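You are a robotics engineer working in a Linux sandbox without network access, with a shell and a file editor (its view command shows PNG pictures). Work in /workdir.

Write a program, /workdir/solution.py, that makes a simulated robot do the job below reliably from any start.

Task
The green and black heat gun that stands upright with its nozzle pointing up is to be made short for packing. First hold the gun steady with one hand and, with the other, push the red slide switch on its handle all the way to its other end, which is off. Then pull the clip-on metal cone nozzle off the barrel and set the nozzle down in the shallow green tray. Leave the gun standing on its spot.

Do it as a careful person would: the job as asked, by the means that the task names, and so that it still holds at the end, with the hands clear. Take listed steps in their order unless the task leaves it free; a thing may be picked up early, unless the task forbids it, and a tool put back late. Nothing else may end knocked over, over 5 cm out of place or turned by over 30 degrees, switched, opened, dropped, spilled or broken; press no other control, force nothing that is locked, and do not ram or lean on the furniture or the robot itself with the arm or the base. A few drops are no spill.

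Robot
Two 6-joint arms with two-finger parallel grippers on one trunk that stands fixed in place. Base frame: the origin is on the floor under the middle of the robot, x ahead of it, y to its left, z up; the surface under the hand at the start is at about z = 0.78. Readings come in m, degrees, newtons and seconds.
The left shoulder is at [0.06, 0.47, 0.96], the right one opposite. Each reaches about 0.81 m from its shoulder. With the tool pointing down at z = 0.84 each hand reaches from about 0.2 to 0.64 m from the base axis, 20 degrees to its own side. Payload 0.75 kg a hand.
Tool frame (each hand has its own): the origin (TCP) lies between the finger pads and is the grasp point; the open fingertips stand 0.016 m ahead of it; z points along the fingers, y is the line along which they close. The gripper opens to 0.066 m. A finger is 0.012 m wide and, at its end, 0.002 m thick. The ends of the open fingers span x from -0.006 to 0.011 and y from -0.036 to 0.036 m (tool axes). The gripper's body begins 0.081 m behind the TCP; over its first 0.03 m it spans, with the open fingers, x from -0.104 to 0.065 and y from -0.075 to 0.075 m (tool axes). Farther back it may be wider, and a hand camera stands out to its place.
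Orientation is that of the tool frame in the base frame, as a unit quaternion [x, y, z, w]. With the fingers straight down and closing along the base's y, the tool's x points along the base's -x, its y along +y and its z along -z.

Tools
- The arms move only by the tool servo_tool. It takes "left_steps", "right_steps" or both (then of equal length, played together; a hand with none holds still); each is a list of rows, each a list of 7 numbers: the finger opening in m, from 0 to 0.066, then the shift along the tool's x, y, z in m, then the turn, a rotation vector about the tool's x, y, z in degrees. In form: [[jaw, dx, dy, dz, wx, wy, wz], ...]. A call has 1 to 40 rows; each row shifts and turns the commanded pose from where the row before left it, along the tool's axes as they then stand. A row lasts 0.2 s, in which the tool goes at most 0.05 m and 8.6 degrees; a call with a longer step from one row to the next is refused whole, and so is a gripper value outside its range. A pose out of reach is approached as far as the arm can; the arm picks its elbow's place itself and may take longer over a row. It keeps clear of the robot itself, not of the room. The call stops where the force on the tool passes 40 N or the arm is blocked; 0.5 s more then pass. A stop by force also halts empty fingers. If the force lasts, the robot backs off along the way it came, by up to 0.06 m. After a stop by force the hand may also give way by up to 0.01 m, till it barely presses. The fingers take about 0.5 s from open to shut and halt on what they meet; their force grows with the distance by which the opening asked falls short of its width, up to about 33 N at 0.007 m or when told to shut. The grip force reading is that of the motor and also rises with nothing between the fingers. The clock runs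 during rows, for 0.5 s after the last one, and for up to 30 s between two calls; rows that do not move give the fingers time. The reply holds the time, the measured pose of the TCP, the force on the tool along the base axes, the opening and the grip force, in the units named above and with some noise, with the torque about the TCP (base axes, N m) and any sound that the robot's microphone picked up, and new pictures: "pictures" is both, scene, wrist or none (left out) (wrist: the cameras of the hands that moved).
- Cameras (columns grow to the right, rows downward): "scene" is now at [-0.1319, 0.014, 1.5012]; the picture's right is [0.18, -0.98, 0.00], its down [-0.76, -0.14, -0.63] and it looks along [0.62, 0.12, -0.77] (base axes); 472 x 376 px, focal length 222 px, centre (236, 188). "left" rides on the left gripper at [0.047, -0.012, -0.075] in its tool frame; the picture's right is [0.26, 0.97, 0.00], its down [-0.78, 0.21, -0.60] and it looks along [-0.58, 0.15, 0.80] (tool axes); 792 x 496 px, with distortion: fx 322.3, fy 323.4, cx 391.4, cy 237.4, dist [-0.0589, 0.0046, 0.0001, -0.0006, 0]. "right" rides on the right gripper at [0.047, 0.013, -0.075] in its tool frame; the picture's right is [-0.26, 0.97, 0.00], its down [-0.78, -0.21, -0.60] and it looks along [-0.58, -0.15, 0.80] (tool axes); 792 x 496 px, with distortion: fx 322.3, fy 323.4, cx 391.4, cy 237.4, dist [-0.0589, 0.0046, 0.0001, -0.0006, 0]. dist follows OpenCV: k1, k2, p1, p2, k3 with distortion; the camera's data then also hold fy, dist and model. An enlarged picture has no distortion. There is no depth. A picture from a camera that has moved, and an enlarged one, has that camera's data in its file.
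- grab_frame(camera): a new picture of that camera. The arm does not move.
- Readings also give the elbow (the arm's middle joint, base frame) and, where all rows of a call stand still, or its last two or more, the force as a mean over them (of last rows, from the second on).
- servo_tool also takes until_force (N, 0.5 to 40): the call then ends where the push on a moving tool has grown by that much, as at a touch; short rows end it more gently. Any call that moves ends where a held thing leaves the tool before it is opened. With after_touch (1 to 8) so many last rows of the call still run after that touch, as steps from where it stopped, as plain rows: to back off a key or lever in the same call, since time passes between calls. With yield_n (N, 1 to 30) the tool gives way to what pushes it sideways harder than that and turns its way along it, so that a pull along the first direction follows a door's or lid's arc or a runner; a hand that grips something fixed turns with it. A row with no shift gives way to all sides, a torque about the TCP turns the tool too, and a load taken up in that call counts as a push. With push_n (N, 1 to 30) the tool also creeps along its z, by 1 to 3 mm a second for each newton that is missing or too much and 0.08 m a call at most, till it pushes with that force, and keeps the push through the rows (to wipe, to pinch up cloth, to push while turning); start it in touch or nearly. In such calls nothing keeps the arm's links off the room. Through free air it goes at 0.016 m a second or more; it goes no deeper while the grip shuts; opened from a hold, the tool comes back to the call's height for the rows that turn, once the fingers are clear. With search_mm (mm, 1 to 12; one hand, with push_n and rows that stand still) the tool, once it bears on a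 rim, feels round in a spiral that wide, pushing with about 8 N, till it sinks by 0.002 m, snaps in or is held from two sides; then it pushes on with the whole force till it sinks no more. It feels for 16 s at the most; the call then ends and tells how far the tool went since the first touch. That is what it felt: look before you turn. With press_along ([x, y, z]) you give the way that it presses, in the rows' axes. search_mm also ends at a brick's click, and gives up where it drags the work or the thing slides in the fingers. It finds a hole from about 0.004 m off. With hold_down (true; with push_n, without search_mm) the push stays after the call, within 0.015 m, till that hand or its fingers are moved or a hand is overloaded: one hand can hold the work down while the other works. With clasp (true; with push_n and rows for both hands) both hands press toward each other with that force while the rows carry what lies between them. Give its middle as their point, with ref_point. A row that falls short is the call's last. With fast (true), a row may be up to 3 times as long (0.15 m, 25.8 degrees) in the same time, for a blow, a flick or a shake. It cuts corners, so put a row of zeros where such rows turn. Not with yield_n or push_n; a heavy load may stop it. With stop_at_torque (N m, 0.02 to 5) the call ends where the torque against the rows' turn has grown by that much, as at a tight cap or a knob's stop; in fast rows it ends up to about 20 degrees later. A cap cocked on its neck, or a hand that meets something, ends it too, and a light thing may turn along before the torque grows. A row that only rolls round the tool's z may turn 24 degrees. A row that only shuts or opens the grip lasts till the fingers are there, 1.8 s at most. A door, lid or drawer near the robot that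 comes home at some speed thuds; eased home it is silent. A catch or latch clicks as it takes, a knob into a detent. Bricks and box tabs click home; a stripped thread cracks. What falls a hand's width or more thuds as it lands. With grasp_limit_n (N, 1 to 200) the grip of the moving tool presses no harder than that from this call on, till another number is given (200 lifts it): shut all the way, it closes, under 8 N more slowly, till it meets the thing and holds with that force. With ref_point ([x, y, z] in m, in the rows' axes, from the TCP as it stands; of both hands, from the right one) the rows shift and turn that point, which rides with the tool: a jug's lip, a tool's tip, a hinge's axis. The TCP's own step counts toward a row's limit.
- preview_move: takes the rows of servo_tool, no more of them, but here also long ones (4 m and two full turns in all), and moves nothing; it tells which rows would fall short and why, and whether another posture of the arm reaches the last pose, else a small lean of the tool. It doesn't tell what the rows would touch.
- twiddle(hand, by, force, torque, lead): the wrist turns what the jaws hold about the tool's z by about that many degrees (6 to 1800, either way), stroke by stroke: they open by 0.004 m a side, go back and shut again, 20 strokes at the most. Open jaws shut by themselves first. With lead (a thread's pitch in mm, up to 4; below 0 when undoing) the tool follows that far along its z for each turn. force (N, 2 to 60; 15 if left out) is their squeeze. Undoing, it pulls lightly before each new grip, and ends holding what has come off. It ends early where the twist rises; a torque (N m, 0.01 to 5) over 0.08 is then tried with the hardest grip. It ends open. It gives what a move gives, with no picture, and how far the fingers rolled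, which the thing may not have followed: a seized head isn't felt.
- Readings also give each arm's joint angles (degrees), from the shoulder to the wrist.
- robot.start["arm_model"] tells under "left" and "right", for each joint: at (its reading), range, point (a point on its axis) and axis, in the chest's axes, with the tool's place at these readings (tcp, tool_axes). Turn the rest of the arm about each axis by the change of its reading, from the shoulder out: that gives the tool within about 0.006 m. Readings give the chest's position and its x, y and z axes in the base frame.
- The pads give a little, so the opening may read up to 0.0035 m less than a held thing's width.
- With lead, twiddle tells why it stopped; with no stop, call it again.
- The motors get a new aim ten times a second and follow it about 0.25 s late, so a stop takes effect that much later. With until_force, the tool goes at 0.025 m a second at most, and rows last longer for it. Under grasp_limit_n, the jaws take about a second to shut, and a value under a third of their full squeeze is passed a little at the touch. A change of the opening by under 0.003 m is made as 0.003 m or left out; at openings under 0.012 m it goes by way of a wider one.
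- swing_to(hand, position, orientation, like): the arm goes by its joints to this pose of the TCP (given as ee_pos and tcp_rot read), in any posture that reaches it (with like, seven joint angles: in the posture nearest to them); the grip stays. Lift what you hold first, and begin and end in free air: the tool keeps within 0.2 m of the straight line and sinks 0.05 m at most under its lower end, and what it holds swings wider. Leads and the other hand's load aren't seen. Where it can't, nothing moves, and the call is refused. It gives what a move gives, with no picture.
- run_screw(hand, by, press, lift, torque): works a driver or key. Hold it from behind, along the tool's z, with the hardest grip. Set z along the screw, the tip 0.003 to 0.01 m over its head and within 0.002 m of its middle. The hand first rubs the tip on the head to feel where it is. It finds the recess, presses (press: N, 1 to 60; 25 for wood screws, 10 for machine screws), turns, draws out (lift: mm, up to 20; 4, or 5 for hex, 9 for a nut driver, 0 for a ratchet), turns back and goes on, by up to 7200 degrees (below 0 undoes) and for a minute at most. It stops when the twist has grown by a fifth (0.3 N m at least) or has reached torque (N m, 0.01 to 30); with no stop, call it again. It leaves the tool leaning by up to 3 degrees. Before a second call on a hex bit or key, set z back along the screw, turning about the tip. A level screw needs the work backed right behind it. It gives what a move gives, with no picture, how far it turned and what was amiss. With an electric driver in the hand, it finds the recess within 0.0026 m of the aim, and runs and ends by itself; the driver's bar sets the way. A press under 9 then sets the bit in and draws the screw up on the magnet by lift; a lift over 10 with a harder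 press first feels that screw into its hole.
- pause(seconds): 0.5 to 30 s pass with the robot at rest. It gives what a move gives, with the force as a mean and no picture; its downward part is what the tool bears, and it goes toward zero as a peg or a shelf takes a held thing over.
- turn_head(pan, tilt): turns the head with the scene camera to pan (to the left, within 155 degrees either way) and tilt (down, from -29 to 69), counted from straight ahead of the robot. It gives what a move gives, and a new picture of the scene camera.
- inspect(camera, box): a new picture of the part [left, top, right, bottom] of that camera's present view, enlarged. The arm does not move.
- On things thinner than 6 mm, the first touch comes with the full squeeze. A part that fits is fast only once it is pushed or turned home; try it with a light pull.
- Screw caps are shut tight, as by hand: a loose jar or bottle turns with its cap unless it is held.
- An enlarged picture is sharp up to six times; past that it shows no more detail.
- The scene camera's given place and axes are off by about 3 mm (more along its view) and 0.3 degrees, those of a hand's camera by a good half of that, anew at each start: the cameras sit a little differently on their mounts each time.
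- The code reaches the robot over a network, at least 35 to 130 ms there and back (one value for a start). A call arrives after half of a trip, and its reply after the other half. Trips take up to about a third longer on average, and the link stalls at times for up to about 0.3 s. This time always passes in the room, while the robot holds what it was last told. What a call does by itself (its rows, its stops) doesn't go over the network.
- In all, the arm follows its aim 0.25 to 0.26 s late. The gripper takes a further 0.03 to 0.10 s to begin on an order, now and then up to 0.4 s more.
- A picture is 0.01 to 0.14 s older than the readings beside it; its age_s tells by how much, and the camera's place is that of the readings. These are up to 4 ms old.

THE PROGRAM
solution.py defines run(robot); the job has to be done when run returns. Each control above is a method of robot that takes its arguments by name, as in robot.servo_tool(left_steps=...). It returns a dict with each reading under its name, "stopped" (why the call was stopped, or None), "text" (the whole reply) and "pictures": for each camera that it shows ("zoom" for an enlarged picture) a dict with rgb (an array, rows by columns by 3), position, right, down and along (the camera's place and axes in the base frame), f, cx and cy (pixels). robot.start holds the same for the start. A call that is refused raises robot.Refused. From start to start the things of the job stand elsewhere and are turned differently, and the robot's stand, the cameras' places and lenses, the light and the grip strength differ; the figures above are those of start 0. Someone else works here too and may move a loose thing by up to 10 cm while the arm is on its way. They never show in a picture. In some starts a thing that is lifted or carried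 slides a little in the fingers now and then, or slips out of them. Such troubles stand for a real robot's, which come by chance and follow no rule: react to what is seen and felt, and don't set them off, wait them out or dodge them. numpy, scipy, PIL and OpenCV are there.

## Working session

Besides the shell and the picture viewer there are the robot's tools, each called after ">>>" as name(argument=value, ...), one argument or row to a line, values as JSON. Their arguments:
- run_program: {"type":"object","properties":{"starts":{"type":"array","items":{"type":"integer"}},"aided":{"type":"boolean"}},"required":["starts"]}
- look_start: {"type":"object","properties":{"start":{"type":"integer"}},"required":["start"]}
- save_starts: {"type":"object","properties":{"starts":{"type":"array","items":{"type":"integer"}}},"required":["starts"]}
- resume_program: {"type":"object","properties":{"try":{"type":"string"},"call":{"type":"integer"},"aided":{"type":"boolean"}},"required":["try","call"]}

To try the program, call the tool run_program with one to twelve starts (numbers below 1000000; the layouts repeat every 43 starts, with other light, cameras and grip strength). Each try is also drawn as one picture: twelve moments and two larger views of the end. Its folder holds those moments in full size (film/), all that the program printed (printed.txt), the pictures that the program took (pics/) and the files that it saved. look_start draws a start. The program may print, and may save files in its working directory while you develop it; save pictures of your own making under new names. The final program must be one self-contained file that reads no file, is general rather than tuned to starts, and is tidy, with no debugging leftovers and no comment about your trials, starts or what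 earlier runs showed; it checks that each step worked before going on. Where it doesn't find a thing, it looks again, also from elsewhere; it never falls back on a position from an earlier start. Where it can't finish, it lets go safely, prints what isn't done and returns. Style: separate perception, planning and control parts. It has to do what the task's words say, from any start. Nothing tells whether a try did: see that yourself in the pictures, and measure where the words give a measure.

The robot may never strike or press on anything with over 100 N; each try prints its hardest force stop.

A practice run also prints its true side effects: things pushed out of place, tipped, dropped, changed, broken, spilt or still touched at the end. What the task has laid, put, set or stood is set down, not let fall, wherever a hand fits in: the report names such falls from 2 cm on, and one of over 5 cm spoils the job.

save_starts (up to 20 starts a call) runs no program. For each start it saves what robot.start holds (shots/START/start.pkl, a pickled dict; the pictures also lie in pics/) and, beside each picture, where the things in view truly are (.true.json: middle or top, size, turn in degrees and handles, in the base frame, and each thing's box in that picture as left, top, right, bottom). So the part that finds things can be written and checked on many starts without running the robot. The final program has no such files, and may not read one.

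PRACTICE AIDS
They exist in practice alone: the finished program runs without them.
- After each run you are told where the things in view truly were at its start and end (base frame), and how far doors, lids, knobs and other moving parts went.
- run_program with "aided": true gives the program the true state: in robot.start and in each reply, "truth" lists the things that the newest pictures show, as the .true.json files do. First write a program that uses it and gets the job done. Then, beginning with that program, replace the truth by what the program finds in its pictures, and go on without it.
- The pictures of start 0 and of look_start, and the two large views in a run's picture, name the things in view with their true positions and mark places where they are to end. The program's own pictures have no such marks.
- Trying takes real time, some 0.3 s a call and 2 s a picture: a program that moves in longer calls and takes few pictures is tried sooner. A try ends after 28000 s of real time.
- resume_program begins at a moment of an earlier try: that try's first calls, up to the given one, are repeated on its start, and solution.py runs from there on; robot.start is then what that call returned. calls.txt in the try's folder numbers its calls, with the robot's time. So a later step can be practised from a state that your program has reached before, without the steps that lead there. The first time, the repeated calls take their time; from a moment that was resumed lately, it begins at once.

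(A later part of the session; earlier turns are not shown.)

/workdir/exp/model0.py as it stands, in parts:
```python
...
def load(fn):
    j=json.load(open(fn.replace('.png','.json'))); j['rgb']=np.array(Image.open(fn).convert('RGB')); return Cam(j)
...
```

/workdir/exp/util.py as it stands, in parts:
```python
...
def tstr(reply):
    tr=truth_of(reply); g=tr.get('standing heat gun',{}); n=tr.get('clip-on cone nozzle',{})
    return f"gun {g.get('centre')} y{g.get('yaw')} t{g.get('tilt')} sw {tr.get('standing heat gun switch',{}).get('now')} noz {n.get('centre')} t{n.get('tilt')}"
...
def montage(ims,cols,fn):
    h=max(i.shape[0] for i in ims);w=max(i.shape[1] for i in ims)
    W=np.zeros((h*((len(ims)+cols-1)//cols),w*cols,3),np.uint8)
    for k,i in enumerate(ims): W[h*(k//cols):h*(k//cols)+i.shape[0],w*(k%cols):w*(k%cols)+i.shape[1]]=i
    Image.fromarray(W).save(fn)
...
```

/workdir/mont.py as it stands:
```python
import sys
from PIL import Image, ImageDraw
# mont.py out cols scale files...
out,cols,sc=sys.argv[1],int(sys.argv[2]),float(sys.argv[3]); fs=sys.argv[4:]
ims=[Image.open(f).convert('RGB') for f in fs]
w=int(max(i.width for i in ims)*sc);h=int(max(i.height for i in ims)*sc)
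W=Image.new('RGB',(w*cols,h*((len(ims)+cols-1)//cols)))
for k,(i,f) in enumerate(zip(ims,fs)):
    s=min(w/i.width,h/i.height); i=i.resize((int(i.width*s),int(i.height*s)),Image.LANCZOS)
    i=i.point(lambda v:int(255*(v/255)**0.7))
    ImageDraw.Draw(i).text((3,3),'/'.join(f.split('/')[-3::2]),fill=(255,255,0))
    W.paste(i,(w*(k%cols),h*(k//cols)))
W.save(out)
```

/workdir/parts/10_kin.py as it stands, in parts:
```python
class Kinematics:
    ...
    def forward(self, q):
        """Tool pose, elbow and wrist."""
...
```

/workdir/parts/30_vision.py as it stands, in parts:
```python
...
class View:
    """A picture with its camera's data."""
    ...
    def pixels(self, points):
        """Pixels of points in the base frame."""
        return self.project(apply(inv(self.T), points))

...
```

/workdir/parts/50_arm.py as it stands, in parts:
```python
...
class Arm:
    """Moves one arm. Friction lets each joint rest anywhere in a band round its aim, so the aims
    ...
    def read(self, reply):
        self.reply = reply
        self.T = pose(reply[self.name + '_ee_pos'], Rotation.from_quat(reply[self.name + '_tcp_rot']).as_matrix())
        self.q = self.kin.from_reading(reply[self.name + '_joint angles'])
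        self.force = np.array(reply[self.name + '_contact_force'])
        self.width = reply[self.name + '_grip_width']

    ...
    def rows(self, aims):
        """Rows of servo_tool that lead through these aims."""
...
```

View /workdir/start0/pics/000_scene.png

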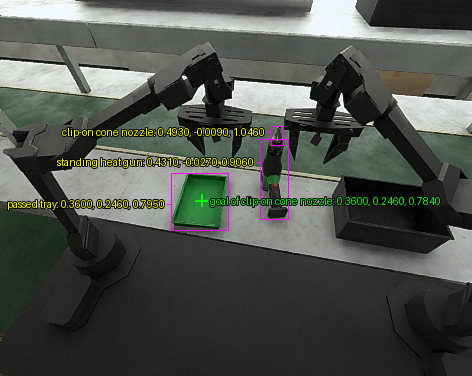

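```bash
cd /workdir && ls runs; ls runs/010_start129 runs/010_start129/pics; cat runs/010_start129/printed.txt | cut -c1-260; cat runs/010_start86/printed.txt | cut -c1-260
```

```text
003_start1
004_start0
005_start0
006_start12
006_start8
007_start0
008_start43
008_start86
009_start8
010_start129
010_start86
runs/010_start129:
calls.txt
film
film.png
log.pkl
ov01.png
ov02.png
ov03.png
ov04.png
ov05.png
ov06.png
ov07.png
ov08.png
pics
printed.txt
solution.py

runs/010_start129/pics:
000_left.json
000_left.png
000_right.json
000_right.png
000_scene.json
000_scene.png
005_right.json
005_right.png
007_right.json
007_right.png
010_right.json
010_right.png
012_right.json
012_right.png
018_left.json
018_left.png
024_left.json
024_left.png
028_left.json
028_left.png
030_left.json
030_left.png
  look 1 right share 0.42 73 d mm [ 0.2 -0.6 -3.7] deg [0.8 1.3 0.6]
grip     r t=14.7 [ 0.4988 -0.0034  0.9568]  F [-10.  -12.2   5.2] w 0.0568 33.2  gun [0.431, -0.027, 0.906] y-74.0 t0 sw None noz [0.493, -0.009, 1.046] t0
  look 5 left share 0.48 77 d mm [ 8.  10.5 -7.6] deg [1.  1.7 1.9]
grip     l t=32.9 [0.5037 0.0033 1.0213]  F [-11.   11.7   1.2] w 0.0386 32.9  gun [0.432, -0.026, 0.906] y-74.0 t0 sw None noz [0.494, -0.008, 1.047] t0
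0 dz 0.0 0.0 L [-4.  5. -3.] [1.2 0.5 0.2] R [-3. -2.  6.] [ 0.2  0.4 -0.3] gun [0.432, -0.026, 0.906] y-74.0 t0 sw None noz [0.494, -0.008, 1.047] t0  
3 dz -0.1 0.0 L [-6.  5. -7.] [2.  0.9 0.8] R [-2. -2.  8.] [-0.6  0.1 -0.7] gun [0.432, -0.026, 0.906] y-74.0 t0 sw None noz [0.494, -0.008, 1.047] t0  
6 dz -0.2 -0.1 L [ -2.   1. -12.] [2.8 1.2 1.3] R [-1. -2. 12.] [-1.4 -0.3 -1.1] gun [0.432, -0.026, 0.906] y-74.0 t0 sw None noz [0.494, -0.008, 1.047] t0  
9 dz -0.1 -0.1 L [ -1.   1. -15.] [3.6 1.6 1.7] R [ 0.  0. 18.] [-2.2 -0.6 -1.4] gun [0.432, -0.026, 0.906] y-74.0 t0 sw None noz [0.494, -0.008, 1.047] t0  
12 dz 0.6 -0.1 L [ -0.   1. -19.] [4.4 1.9 2.1] R [ 2.  1. 24.] [-3.  -0.9 -2. ] gun [0.432, -0.026, 0.906] y-74.0 t0 sw None noz [0.494, -0.008, 1.047] t0  
15 dz 48.0 -0.4 L [-0. -1. -8.] [2.5 0.9 0.3] R [-1. -1. 27.] [-3.8 -1.2 -2.3] gun [0.431, -0.026, 0.906] y-74.0 t0 sw None noz [0.494, -0.007, 1.05] t1  
  look 1 right share 0.35 58 d mm [ 5.4  7.2 -0.3] deg [ 0.1  0.1 -0.1]
grip     r t=15.2 [0.5021 0.0028 0.9612]  F [-12.6 -12.2   5.4] w 0.0559 32.7  gun [0.434, -0.026, 0.906] y-70.0 t0 sw None noz [0.495, -0.004, 1.046] t0
  look 5 left share 0.53 85 d mm [12.1 14.  -3.8] deg [1.1 2.1 2.4]
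grip     l t=33.2 [0.5064 0.007  1.0245]  F [-8.8 11.5  2.3] w 0.0385 32.7  gun [0.435, -0.026, 0.906] y-70.0 t0 sw None noz [0.496, -0.004, 1.047] t0
0 dz 0.0 0.1 L [-4.  6. -1.] [1.1 0.7 0.3] R [-4. -4.  3.] [ 0.6  0.1 -0.3] gun [0.435, -0.026, 0.906] y-70.0 t0 sw None noz [0.496, -0.004, 1.047] t0  
3 dz -0.1 0.1 L [-4.  3. -7.] [1.9 1.1 0.9] R [-2. -1.  9.] [-0.3 -0.2 -0.7] gun [0.435, -0.026, 0.906] y-70.0 t0 sw None noz [0.496, -0.004, 1.047] t0  
6 dz -0.1 0.1 L [ -4.   4. -10.] [2.7 1.4 1.3] R [-3. -2. 12.] [-1.1 -0.5 -1. ] gun [0.435, -0.026, 0.906] y-70.0 t0 sw None noz [0.496, -0.004, 1.047] t0  
9 dz 0.1 0.1 L [ -5.   4. -14.] [3.5 1.7 1.7] R [-0.  1. 17.] [-2.  -0.8 -1.4] gun [0.435, -0.026, 0.906] y-70.0 t0 sw None noz [0.497, -0.004, 1.047] t0  
12 dz 1.7 0.2 L [ -7.   7. -19.] [4.3 2.  1.7] R [ 1.  2. 23.] [-2.8 -1.2 -1.8] gun [0.435, -0.026, 0.906] y-70.0 t0 sw None noz [0.497, -0.004, 1.048] t1  
15 dz 47.2 -0.2 L [ -2.   1. -13.] [ 2.7  1.  -0. ] R [ 2.  1. 27.] [-3.6 -1.5 -2.3] gun [0.435, -0.026, 0.906] y-70.0 t0 sw None noz [0.495, -0.002, 1.094] t6  pop
```

```bash
cd /workdir && python3 mont.py m1.png 2 1 runs/010_start129/ov07.png runs/010_start129/ov08.png runs/010_start86/ov07.png runs/010_start86/ov08.png; ls runs/010_start129/film; tail -12 runs/010_start129/calls.txt | cut -c1-250
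```

```text
00_0s.png
01_6s.png
02_6s.png
03_12s.png
04_18s.png
05_24s.png
06_24s.png
07_29s.png
08_36s.png
09_42s.png
10_42s.png
11_42s.png
21 28.5 s servo_tool
22 29.5 s servo_tool
23 29.5 s grab_frame
24 30.9 s servo_tool
25 31.0 s grab_frame
26 32.9 s servo_tool
27 34.5 s servo_tool
28 36.0 s servo_tool
29 37.6 s servo_tool
30 39.1 s servo_tool
31 40.6 s servo_tool
32 42.2 s servo_tool
```

View /workdir/m1.png

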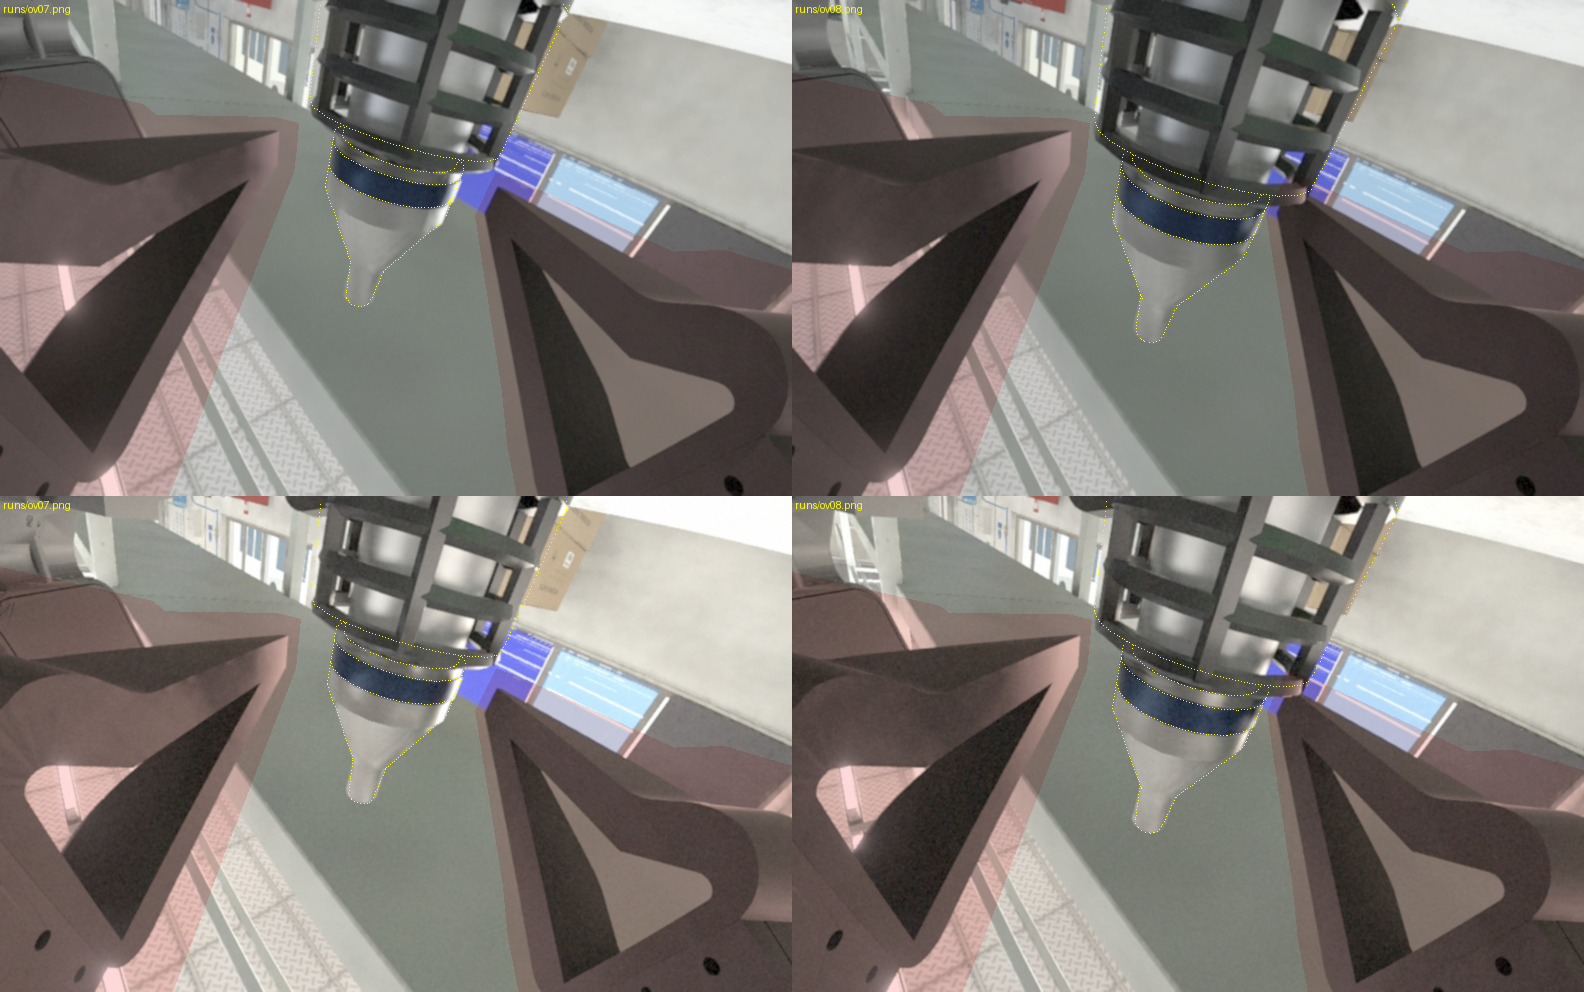

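View /workdir/runs/010_start129/film.png

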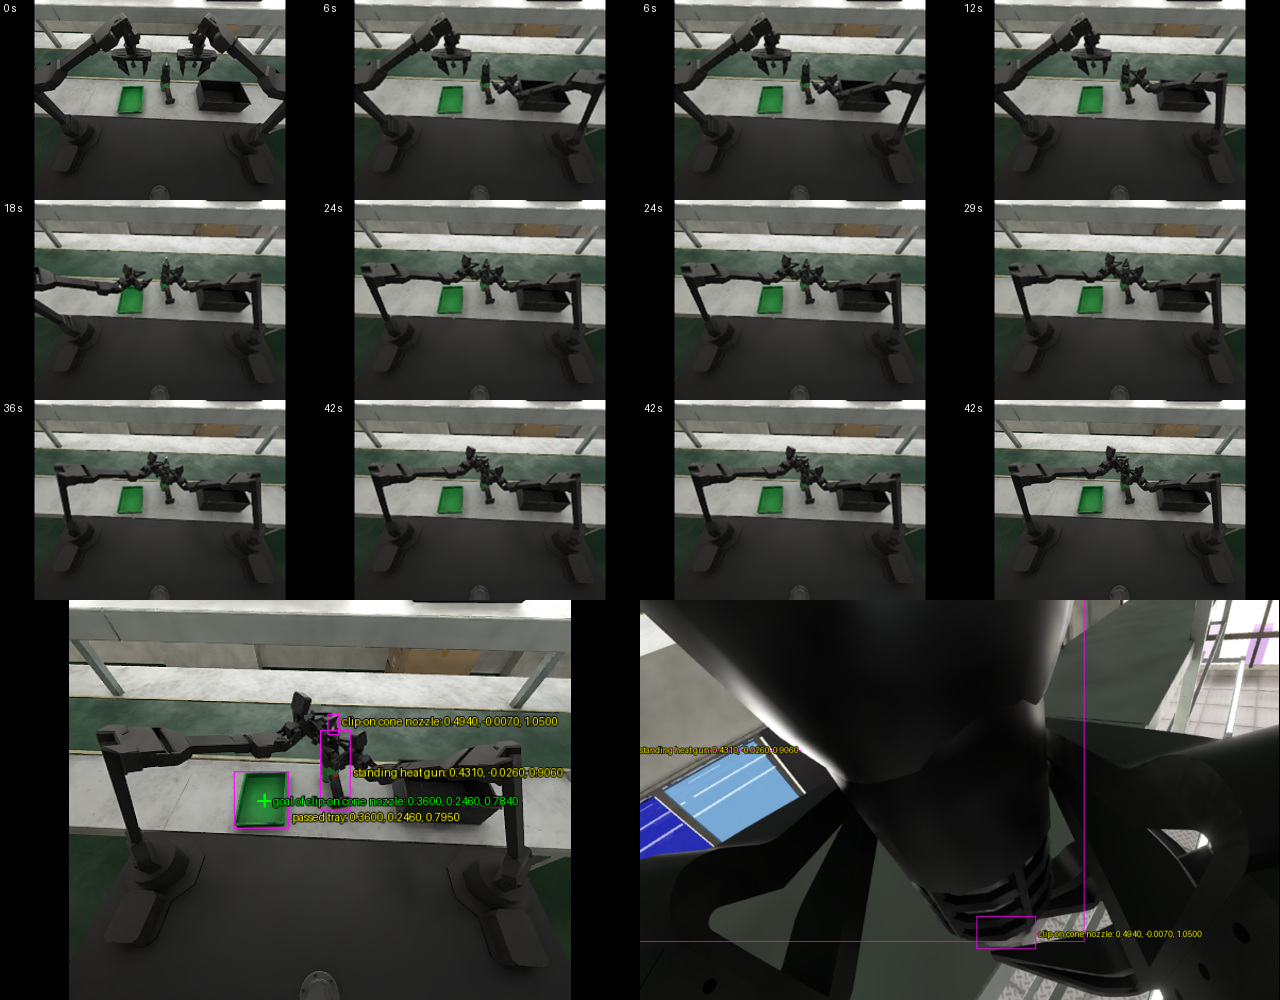

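```bash
cd /workdir && python3 - <<'E'
import pickle
s=pickle.load(open('shots/0/start.pkl','rb'))
print(s.keys()); print(s['arm_model']); print(s['text'][:1500])
for i in (1,2,3):
    s=pickle.load(open(f'shots/{i}/start.pkl','rb')); print(s['arm_model']['left']['point'][1],s['arm_model']['right']['point'][1],s['chest position'])
E
cat > exp/e8.py <<'E'

K=np.degrees([1.0,2.4,4.0,1.0,1.3,1.0])
def both(robot,L,R,qL,qR,n=4,**kw):
    rl=L.rows([L.kin.forward(qL)[0]]); rr=R.rows([R.kin.forward(qR)[0]]); m=max(len(rl),len(rr))+n
    rl+=[[L.jaw,0,0,0,0,0,0]]*(m-len(rl)); rr+=[[R.jaw,0,0,0,0,0,0]]*(m-len(rr))
    r=robot.servo_tool(left_steps=rl,right_steps=rr,**kw); L.read(r); R.read(r); return r
def run(robot):
    print(list(robot.start.keys())); print(robot.start['text'])
    r=robot.servo_tool(left_steps=[[0,0,0,0,0,0,0]]*3,pictures='both')
    print(r['text']); print(tstr(r))
E
./build.sh parts/00_head.py parts/10_kin.py parts/20_shapes.py parts/30_vision.py parts/50_arm.py exp/util.py exp/e8.py
```

```text
dict_keys(['stopped', 'text', 'clock', 'left_ee_pos', 'left_tcp_rot', 'left_contact_force', 'left_ft_torque', 'left_grip_width', 'left_grip_force', 'left_joint angles', 'left_elbow', 'right_ee_pos', 'right_tcp_rot', 'right_contact_force', 'right_ft_torque', 'right_grip_width', 'right_grip_force', 'right_joint angles', 'right_elbow', 'chest position', 'chest axes', 'head pan, tilt', 'pictures', 'arm_model'])
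{'left': {'at': [59.51, 9.64, 0.0, 58.43, -0.02, 112.57, 59.39], 'range': [[-175.0, 175.0], [-104.0, 70.0], [0.0, 0.0], [2.0, 178.0], [-175.0, 175.0], [-105.0, 126.0], [-175.0, 175.0]], 'point': [[0.06, 0.47, -0.048], [0.06, 0.47, 0.0], [0.06, 0.47, 0.0], [0.1153, 0.3761, 0.2858], [0.2094, 0.2163, 0.3605], [0.2565, 0.1363, 0.3978], [0.2559, 0.1373, 0.2931]], 'axis': [[0.0, 0.0, -1.0], [0.8617, 0.5074, 0.0], [0.0, 0.0, 0.0], [0.8617, 0.5074, 0.0], [-0.4707, 0.7993, -0.3735], [0.8616, 0.5075, 0.0003], [0.0054, -0.0098, 0.9999]], 'slides': [False, False, False, False, False, False, False], 'tcp': [0.2555, 0.1383, 0.1981], 'tool_axes': [[-1.0, 0.0012, 0.0046], [0.0012, 1.0, 0.0098], [-0.0046, 0.0098, -0.9999]]}, 'right': {'at': [60.44, 26.37, 0.0, 32.52, -0.04, 121.8, 60.38], 'range': [[-175.0, 175.0], [-104.0, 70.0], [0.0, 0.0], [2.0, 178.0], [-175.0, 175.0], [-105.0, 126.0], [-175.0, 175.0]], 'point': [[0.06, -0.47, -0.0481], [0.06, -0.47, 0.0], [0.06, -0.47, 0.0], [0.1521, -0.3077, 0.2423], [0.2365, -0.1587, 0.3456], [0.2788, -0.0842, 0.3973], [0.2782, -0.0854, 0.2926]], 'axis': [[0.0, 0.0, 1.0], [-0.8699, 0.4933, 0.0], [0.0, 0.0, 0.0], [-0.8699, 0.4933, 0.0], [0.4224, 0.7448, 0.5166], [-0.8697, 0.4936, -0.0006], [-0.0055, -0.0109, -0.9999]], 'slides': [False, False, False, False, False, False, False], 'tcp': [0.2778, -0.0864, 0.1976], 'tool_axes': [[-1.0, 0.0001, 0.0047], [0.0, 0.9999, -0.0109], [-0.0047, -0.0109, -0.9999]]}}
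clock: 0.0
left_ee_pos: [0.2553, 0.1384, 1.1582]
left_tcp_rot: [0.001, 1.0, 0.005, -0.003]
left_contact_force: [0.0, 0.4, 0.3]
left_ft_torque: [-0.05, -0.01, 0.02]
left_grip_width: 0.0659
left_grip_force: 0.0
left_joint angles: [59.5, 9.6, 0.0, 58.4, 0.0, 112.6, 59.4]
left_elbow: [0.1149, 0.376, 1.2462]
right_ee_pos: [0.2779, -0.0867, 1.1575]
right_tcp_rot: [0.0, 1.0, -0.005, -0.003]
right_contact_force: [-0.6, 0.2, 0.2]
right_ft_torque: [0.03, 0.01, 0.03]
right_grip_width: 0.0659
right_grip_force: 0.0
right_joint angles: [60.4, 26.4, 0.0, 32.5, 0.0, 121.8, 60.4]
right_elbow: [0.1521, -0.3081, 1.2021]
chest position: [-0.0001, 0.0001, 0.9601]
chest axes: [[1.0, 0.0, 0.0], [0.0, 1.0, 0.0], [0.0, 0.0, 1.0]]
head pan, tilt: [10.5, 50.7]
[0.06, 0.47, 0.0] [0.06, -0.47, 0.0] [-0.0002, 0.0, 0.9601]
[0.06, 0.47, 0.0] [0.06, -0.47, 0.0] [0.0, -0.0001, 0.9601]
[0.06, 0.47, 0.0] [0.06, -0.47, 0.0] [-0.0001, 0.0, 0.9601]
```

>>> resume_program(
  try="010_start129",
  call=32,
  aided=true,
)

```text
start 129: the program ran to its end; ended at 43 s after 1 calls; force stops 0; side effects: gun stand is still touched; gun stand/cap is still touched; picture: runs/011_start129/film.png
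truly, at the start (base frame, m): standing heat gun middle [0.431, -0.027, 0.906], turned -74.0 degrees; standing heat gun switch middle [0.42, -0.03, 0.868], slid to 0.016 (shut 0.0, open 0.016); clip-on cone nozzle middle [0.493, -0.009, 1.046], turned -74.0 degrees; passed tray top [0.36, 0.246, 0.784], turned 5.0 degrees; passed tray middle [0.36, 0.246, 0.795], turned 5.0 degrees
truly, at the end (base frame, m): standing heat gun middle [0.431, -0.026, 0.906], turned -74.0 degrees; clip-on cone nozzle middle [0.494, -0.007, 1.05], turned -74.0 degrees; passed tray top [0.36, 0.246, 0.784], turned 5.0 degrees; passed tray middle [0.36, 0.246, 0.795], turned 5.0 degrees
truly, parts that move: standing heat gun switch slides from 0 (shut) to 16 (open) mm: 16 at the start, 16 to 16 on the way, 16 at the end
stopped', 'text', 'clock', 'left_ee_pos', 'left_tcp_rot', 'left_contact_force', 'left_mean force', 'left_ft_torque', 'left_grip_width', 'left_grip_force', 'left_joint angles', 'left_elbow', 'right_ee_pos', 'right_tcp_rot', 'right_contact_force', 'right_mean force', 'right_ft_torque', 'right_grip_width', 'right_grip_force', 'right_joint angles', 'right_elbow', "left joints allow a turn about the tool's z of", "right joints allow a turn about the tool's z of", 'chest position', 'chest axes', 'head pan, tilt', 'truth', 'pictures', 'arm_model']
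clock: 42.2
left_ee_pos: [0.5045, 0.003, 1.0695]
left_tcp_rot: [0.278, 0.664, -0.275, 0.637]
left_contact_force: [-0.2, -0.8, -3.0]
left_mean force: [-0.15, -0.75, -7.96]
left_ft_torque: [-0.34, -0.27, 0.05]
left_grip_width: 0.0182
left_grip_force: 33.3
left_joint angles: [46.5, 23.9, 0.0, 92.4, 1.0, -24.1, -0.3]
left_elbow: [0.1809, 0.3421, 1.2101]
right_ee_pos: [0.4999, -0.0023, 0.9566]
right_tcp_rot: [-0.268, 0.653, 0.297, 0.643]
right_contact_force: [-0.5, -0.1, 27.2]
right_mean force: [-0.57, -0.79, 27.25]
right_ft_torque: [0.38, -0.38, -0.17]
right_grip_width: 0.0566
right_grip_force: 33.2
right_joint angles: [46.6, 36.7, 0.0, 97.4, -0.6, -44.3, 2.8]
right_elbow: [0.2159, -0.3049, 1.1649]
left joints allow a turn about the tool's z of: [170.0, -170.0]
right joints allow a turn about the tool's z of: [170.0, -170.0]
chest position: [-0.0005, -0.0001, 0.9601]
chest axes: [[1.0, 0.0, 0.0004], [0.0, 1.0, 0.0], [-0.0004, 0.0, 1.0]]
head pan, tilt: [2.6, 54.5]
clock: 43.3
left_ee_pos: [0.5045, 0.003, 1.0695]
left_tcp_rot: [0.279, 0.665, -0.275, 0.636]
left_contact_force: [0.5, -1.9, -2.6]
left_mean force: [0.0, -0.8, -3.14]
left_ft_torque: [-0.34, -0.27, 0.06]
left_grip_width: 0.0182
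left_grip_force: 33.2
left_joint angles: [46.5, 23.9, 0.0, 92.3, 1.0, -24.0, -0.3]
left_elbow: [0.1809, 0.3421, 1.2101]
right_ee_pos: [0.4999, -0.0023, 0.9566]
right_tcp_rot: [-0.268, 0.653, 0.296, 0.644]
right_contact_force: [0.1, 0.3, 27.2]
right_mean force: [-0.24, 0.16, 27.08]
right_ft_torque: [0.29, -0.39, -0.31]
right_grip_width: 0.0566
right_grip_force: 32.8
right_joint angles: [46.6, 36.7, 0.0, 97.4, -0.7, -44.3, 2.8]
right_elbow: [0.2159, -0.3049, 1.1649]
left joints allow a turn about the tool's z of: [170.0, -170.0]
chest position: [-0.0005, -0.0001, 0.9601]
chest axes: [[1.0, 0.0, 0.0004], [0.0, 1.0, 0.0], [-0.0004, 0.0, 1.0]]
head pan, tilt: [2.6, 54.5]
gun [0.431, -0.026, 0.906] y-74.0 t0 sw 0.016 noz [0.494, -0.007, 1.05] t1
```

```bash
cd /workdir && ls runs/011_start129/pics; python3 mont.py m1.png 2 1 runs/011_start129/pics/001_left.png runs/011_start129/pics/001_right.png
```

```text
041_left.json
041_left.png
041_scene.json
041_scene.pngTraceback (most recent call last):
  File "/workdir/mont.py", line 5, in <module>
    ims=[Image.open(f).convert('RGB') for f in fs]
         ~~~~~~~~~~^^^
    fp = builtins.open(filename, "rb")
FileNotFoundError: [Errno 2] No such file or directory: 'runs/011_start129/pics/001_left.png'
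```

View /workdir/m1.png

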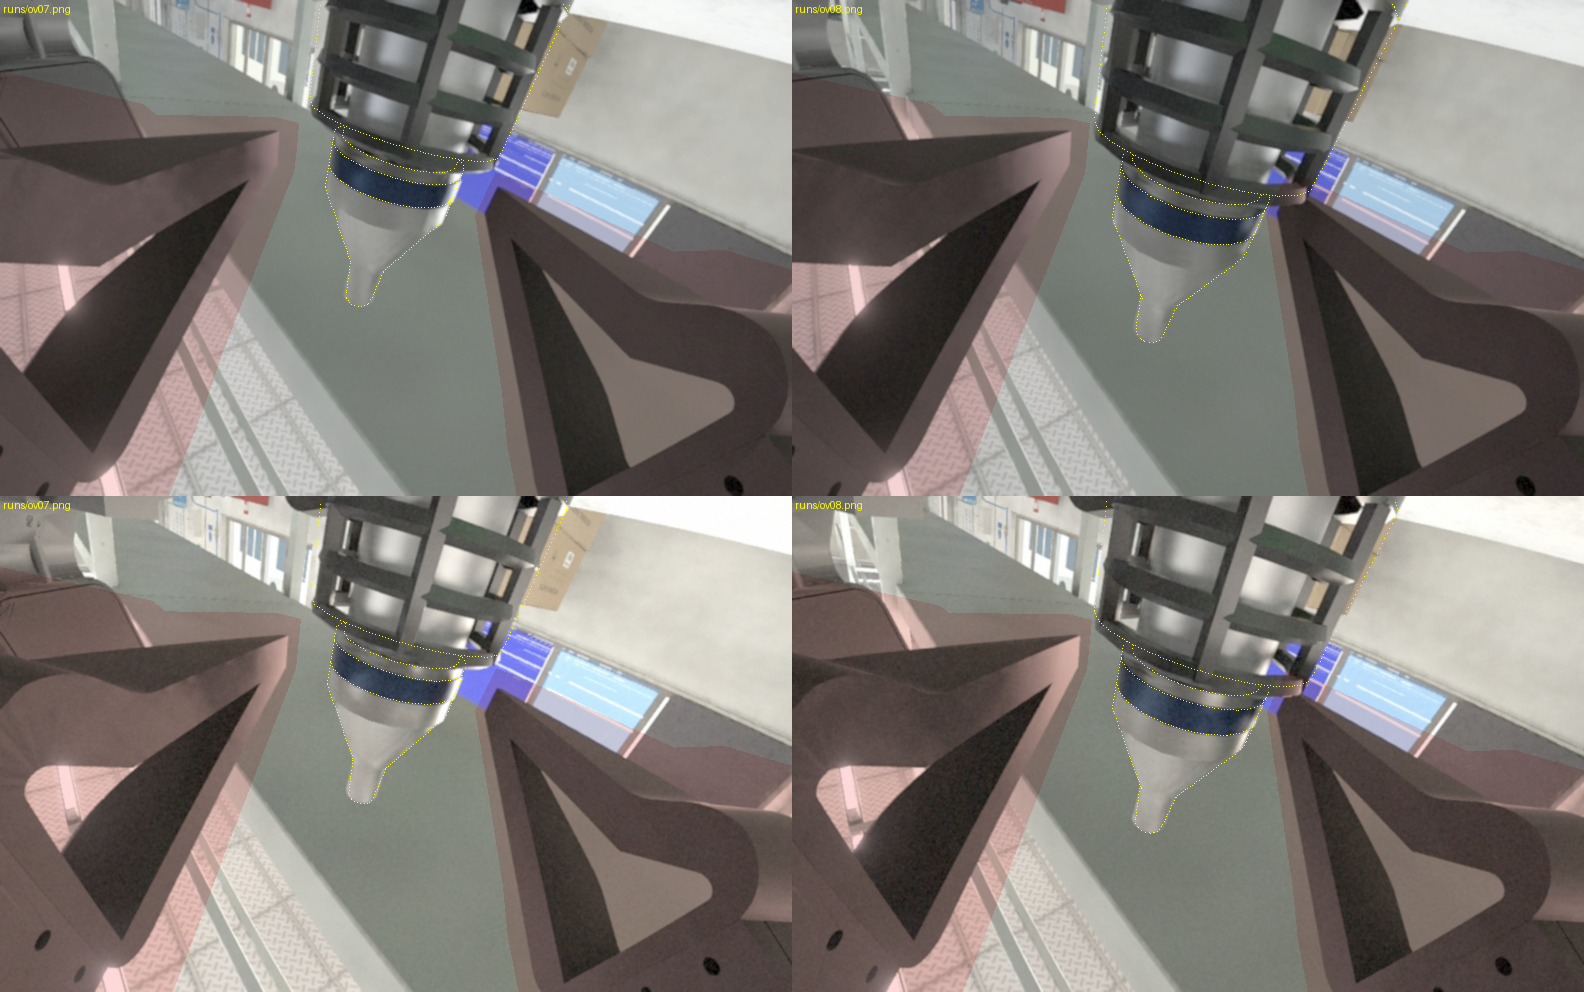

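View /workdir/runs/011_start129/pics/041_left.png

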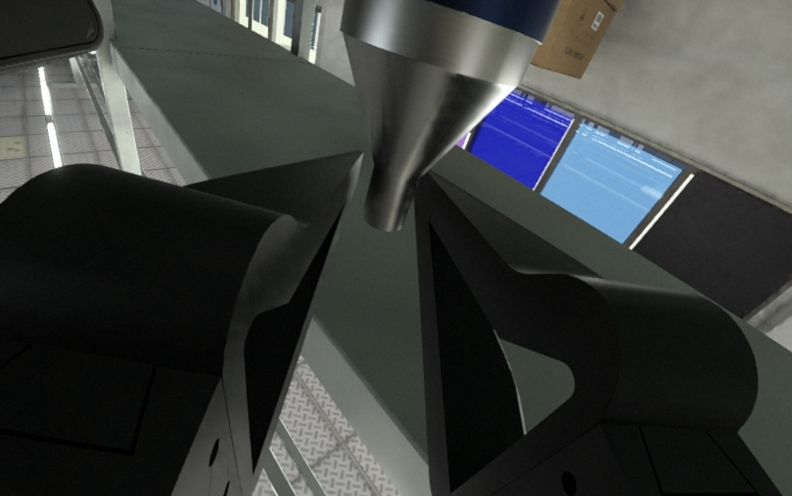

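```bash
cd /workdir && cat > exp/e8.py <<'E'

K=np.degrees([1.0,2.4,4.0,1.0,1.3,1.0])
def both(robot,L,R,qL,qR,n=4,**kw):
    rl=L.rows([L.kin.forward(qL)[0]]); rr=R.rows([R.kin.forward(qR)[0]]); m=max(len(rl),len(rr))+n
    rl+=[[L.jaw,0,0,0,0,0,0]]*(m-len(rl)); rr+=[[R.jaw,0,0,0,0,0,0]]*(m-len(rr))
    r=robot.servo_tool(left_steps=rl,right_steps=rr,**kw); L.read(r); R.read(r); return r
def run(robot):
    L,R=Arm(robot,'left',robot.start),Arm(robot,'right',robot.start); L.jaw=R.jaw=0.0
    z0=L.T[2,3]
    for k in range(14):
        rows=[[0,*(L.T[:3,:3].T@[0,0,0.0015 if k>1 else 0]).tolist(),0,0,0]]+[[0,0,0,0,0,0,0]]*3
        r=robot.servo_tool(left_steps=rows,pictures='wrist'); L.read(r)
        print(k,'dz %.1f'%(1000*(L.T[2,3]-z0)),np.round(r['left_mean force']),r['left_ft_torque'],L.width,r['left_grip_force'],tstr(r),r['stopped'] or '',r.get('heard',''))
        if L.T[2,3]-z0>0.02: break
E
./build.sh parts/00_head.py parts/10_kin.py parts/20_shapes.py parts/30_vision.py parts/50_arm.py exp/util.py exp/e8.py
```

```text
(no output)
```

>>> resume_program(
  try="010_start129",
  call=31,
  aided=true,
)

```text
start 129: the program ran to its end; ended at 46 s after 3 calls; force stops 0; side effects: gun stand is still touched; gun stand/cap is still touched; picture: runs/012_start129/film.png
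truly, at the start (base frame, m): standing heat gun middle [0.431, -0.027, 0.906], turned -74.0 degrees; standing heat gun switch middle [0.42, -0.03, 0.868], slid to 0.016 (shut 0.0, open 0.016); clip-on cone nozzle middle [0.493, -0.009, 1.046], turned -74.0 degrees; passed tray top [0.36, 0.246, 0.784], turned 5.0 degrees; passed tray middle [0.36, 0.246, 0.795], turned 5.0 degrees
truly, at the end (base frame, m): standing heat gun middle [0.432, -0.026, 0.906], turned -74.0 degrees; clip-on cone nozzle middle [0.494, -0.008, 1.05], turned -74.0 degrees; passed tray top [0.36, 0.246, 0.784], turned 5.0 degrees; passed tray middle [0.36, 0.246, 0.795], turned 5.0 degrees
truly, parts that move: standing heat gun switch slides from 0 (shut) to 16 (open) mm: 16 at the start, 16 to 16 on the way, 16 at the end
0 dz 0.5 [ -0.   1. -19.] [0.33, 0.29, 0.0] 0.0386 33.1 gun [0.432, -0.026, 0.906] y-74.0 t0 sw 0.016 noz [0.494, -0.008, 1.048] t0  
1 dz 2.1 [  0.   0. -19.] [0.48, 0.48, -0.03] 0.0386 32.6 gun [0.432, -0.026, 0.906] y-74.0 t0 sw 0.016 noz [0.494, -0.008, 1.049] t0  
2 dz 36.3 [ -1.   1. -13.] [0.39, 0.33, 0.02] 0.0253 32.7 gun [0.432, -0.026, 0.906] y-74.0 t0 sw 0.016 noz [0.494, -0.008, 1.05] t1 stopped in row 4 (left hand): the held thing left the tool; the commanded pose is now the measured one
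```

```bash
cd /workdir && ls runs/012_start129/pics; python3 mont.py m1.png 2 1 runs/012_start129/pics/*left.png
```

```text
039_left.json
039_left.png
041_left.json
041_left.png
042_left.json
042_left.png
```

View /workdir/m1.png

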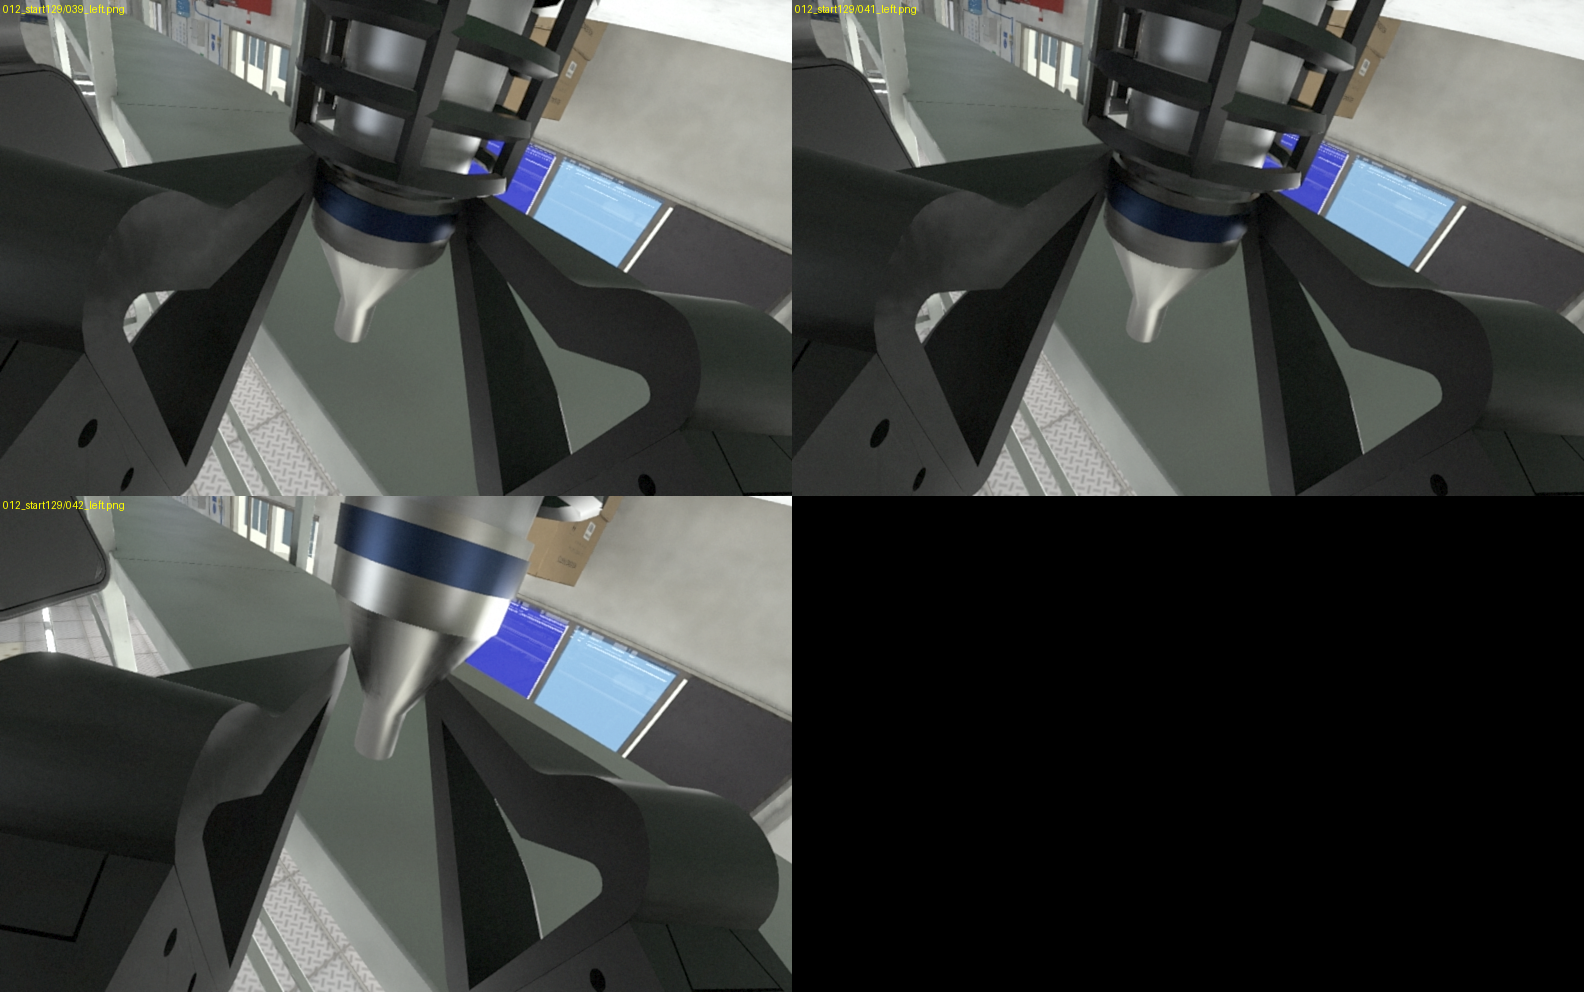

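```bash
cd /workdir
cat > exp/lib.py <<'E'
import glob,pickle,json,sys,os,time
_src=''.join(open(f).read() for f in sorted(glob.glob('/workdir/parts/*.py')))
exec(compile(_src,'parts','exec'))
exec(open('/workdir/exp/util.py').read())
E
cat > exp/t8.py <<'E'
exec(open('exp/lib.py').read())
ims=[]
for i in (0,8,17,29):
    s=pickle.load(open(f'shots/{i}/start.pkl','rb')); v=View(s['pictures']['scene'])
    X,Y=np.meshgrid(np.arange(1.1,-0.1,-0.0025),np.arange(1.0,-1.0,-0.0025),indexing='ij')
    px=v.pixels(np.stack([X,Y,0*X+0.78],-1))
    im=cv2.remap(s['pictures']['scene']['rgb'],np.float32(px),None,cv2.INTER_CUBIC); im=(255*(im/255.)**0.7).astype(np.uint8).copy()
    for x in np.arange(0,1.1,0.1): r=int((1.1-x)/0.0025); im[r,::4]=(255,255,0); cv2.putText(im,'%.1f'%x,(2,r),0,0.4,(255,255,0))
    for y in np.arange(-0.8,0.9,0.2): c=int((1-y)/0.0025); im[::4,c]=(255,255,0); cv2.putText(im,'%.1f'%y,(c,12),0,0.4,(255,255,0))
    ims.append(im)
montage(ims,2,'m1.png')
E
python3 exp/t8.py
```

```text
(no output)
```

View /workdir/m1.png

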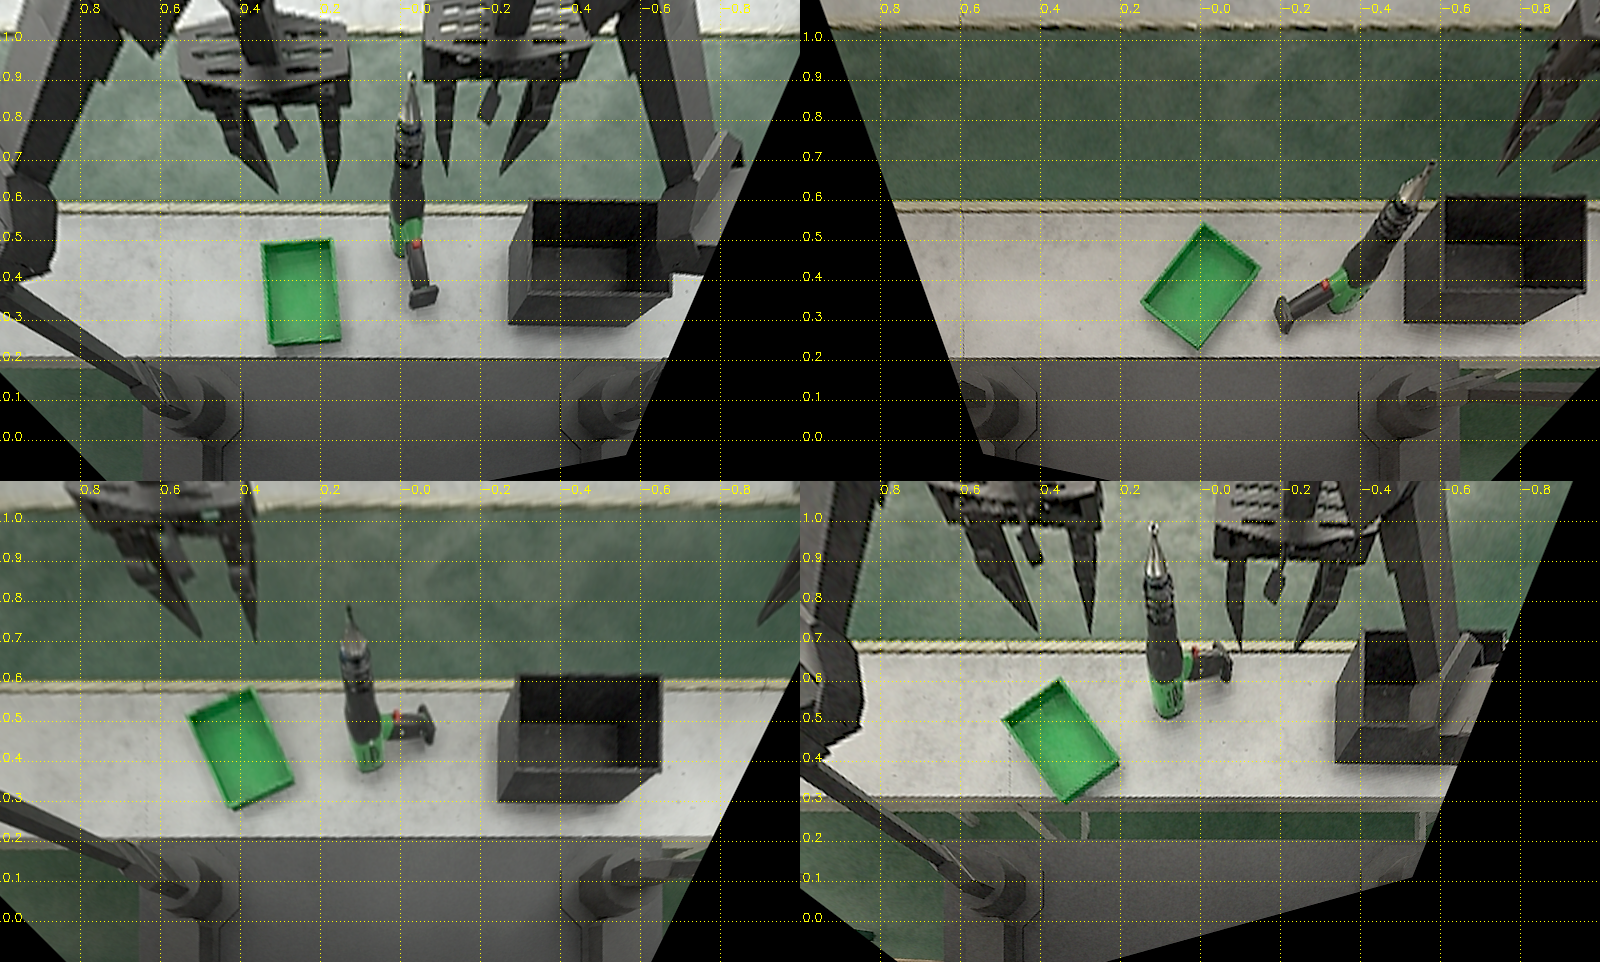

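```bash
cd /workdir && cat > exp/t8.py <<'E'
exec(open('exp/lib.py').read())
ims=[]
for i in range(32):
    s=pickle.load(open(f'shots/{i}/start.pkl','rb')); v=View(s['pictures']['scene'])
    X,Y=np.meshgrid(np.arange(0.85,0.1,-0.004),np.arange(0.7,-0.9,-0.004),indexing='ij')
    px=v.pixels(np.stack([X,Y,0*X+0.78],-1))
    im=cv2.remap(s['pictures']['scene']['rgb'],np.float32(px),None,cv2.INTER_CUBIC).copy()
    for x in np.arange(0.2,0.8,0.1): r=int((0.85-x)/0.004); im[r,:20]=(255,255,0)
    cv2.putText(im,str(i),(22,14),0,0.5,(255,255,0))
    ims.append(im)
montage(ims,4,'m1.png')
E
python3 exp/t8.py
```

```text
(no output)
```

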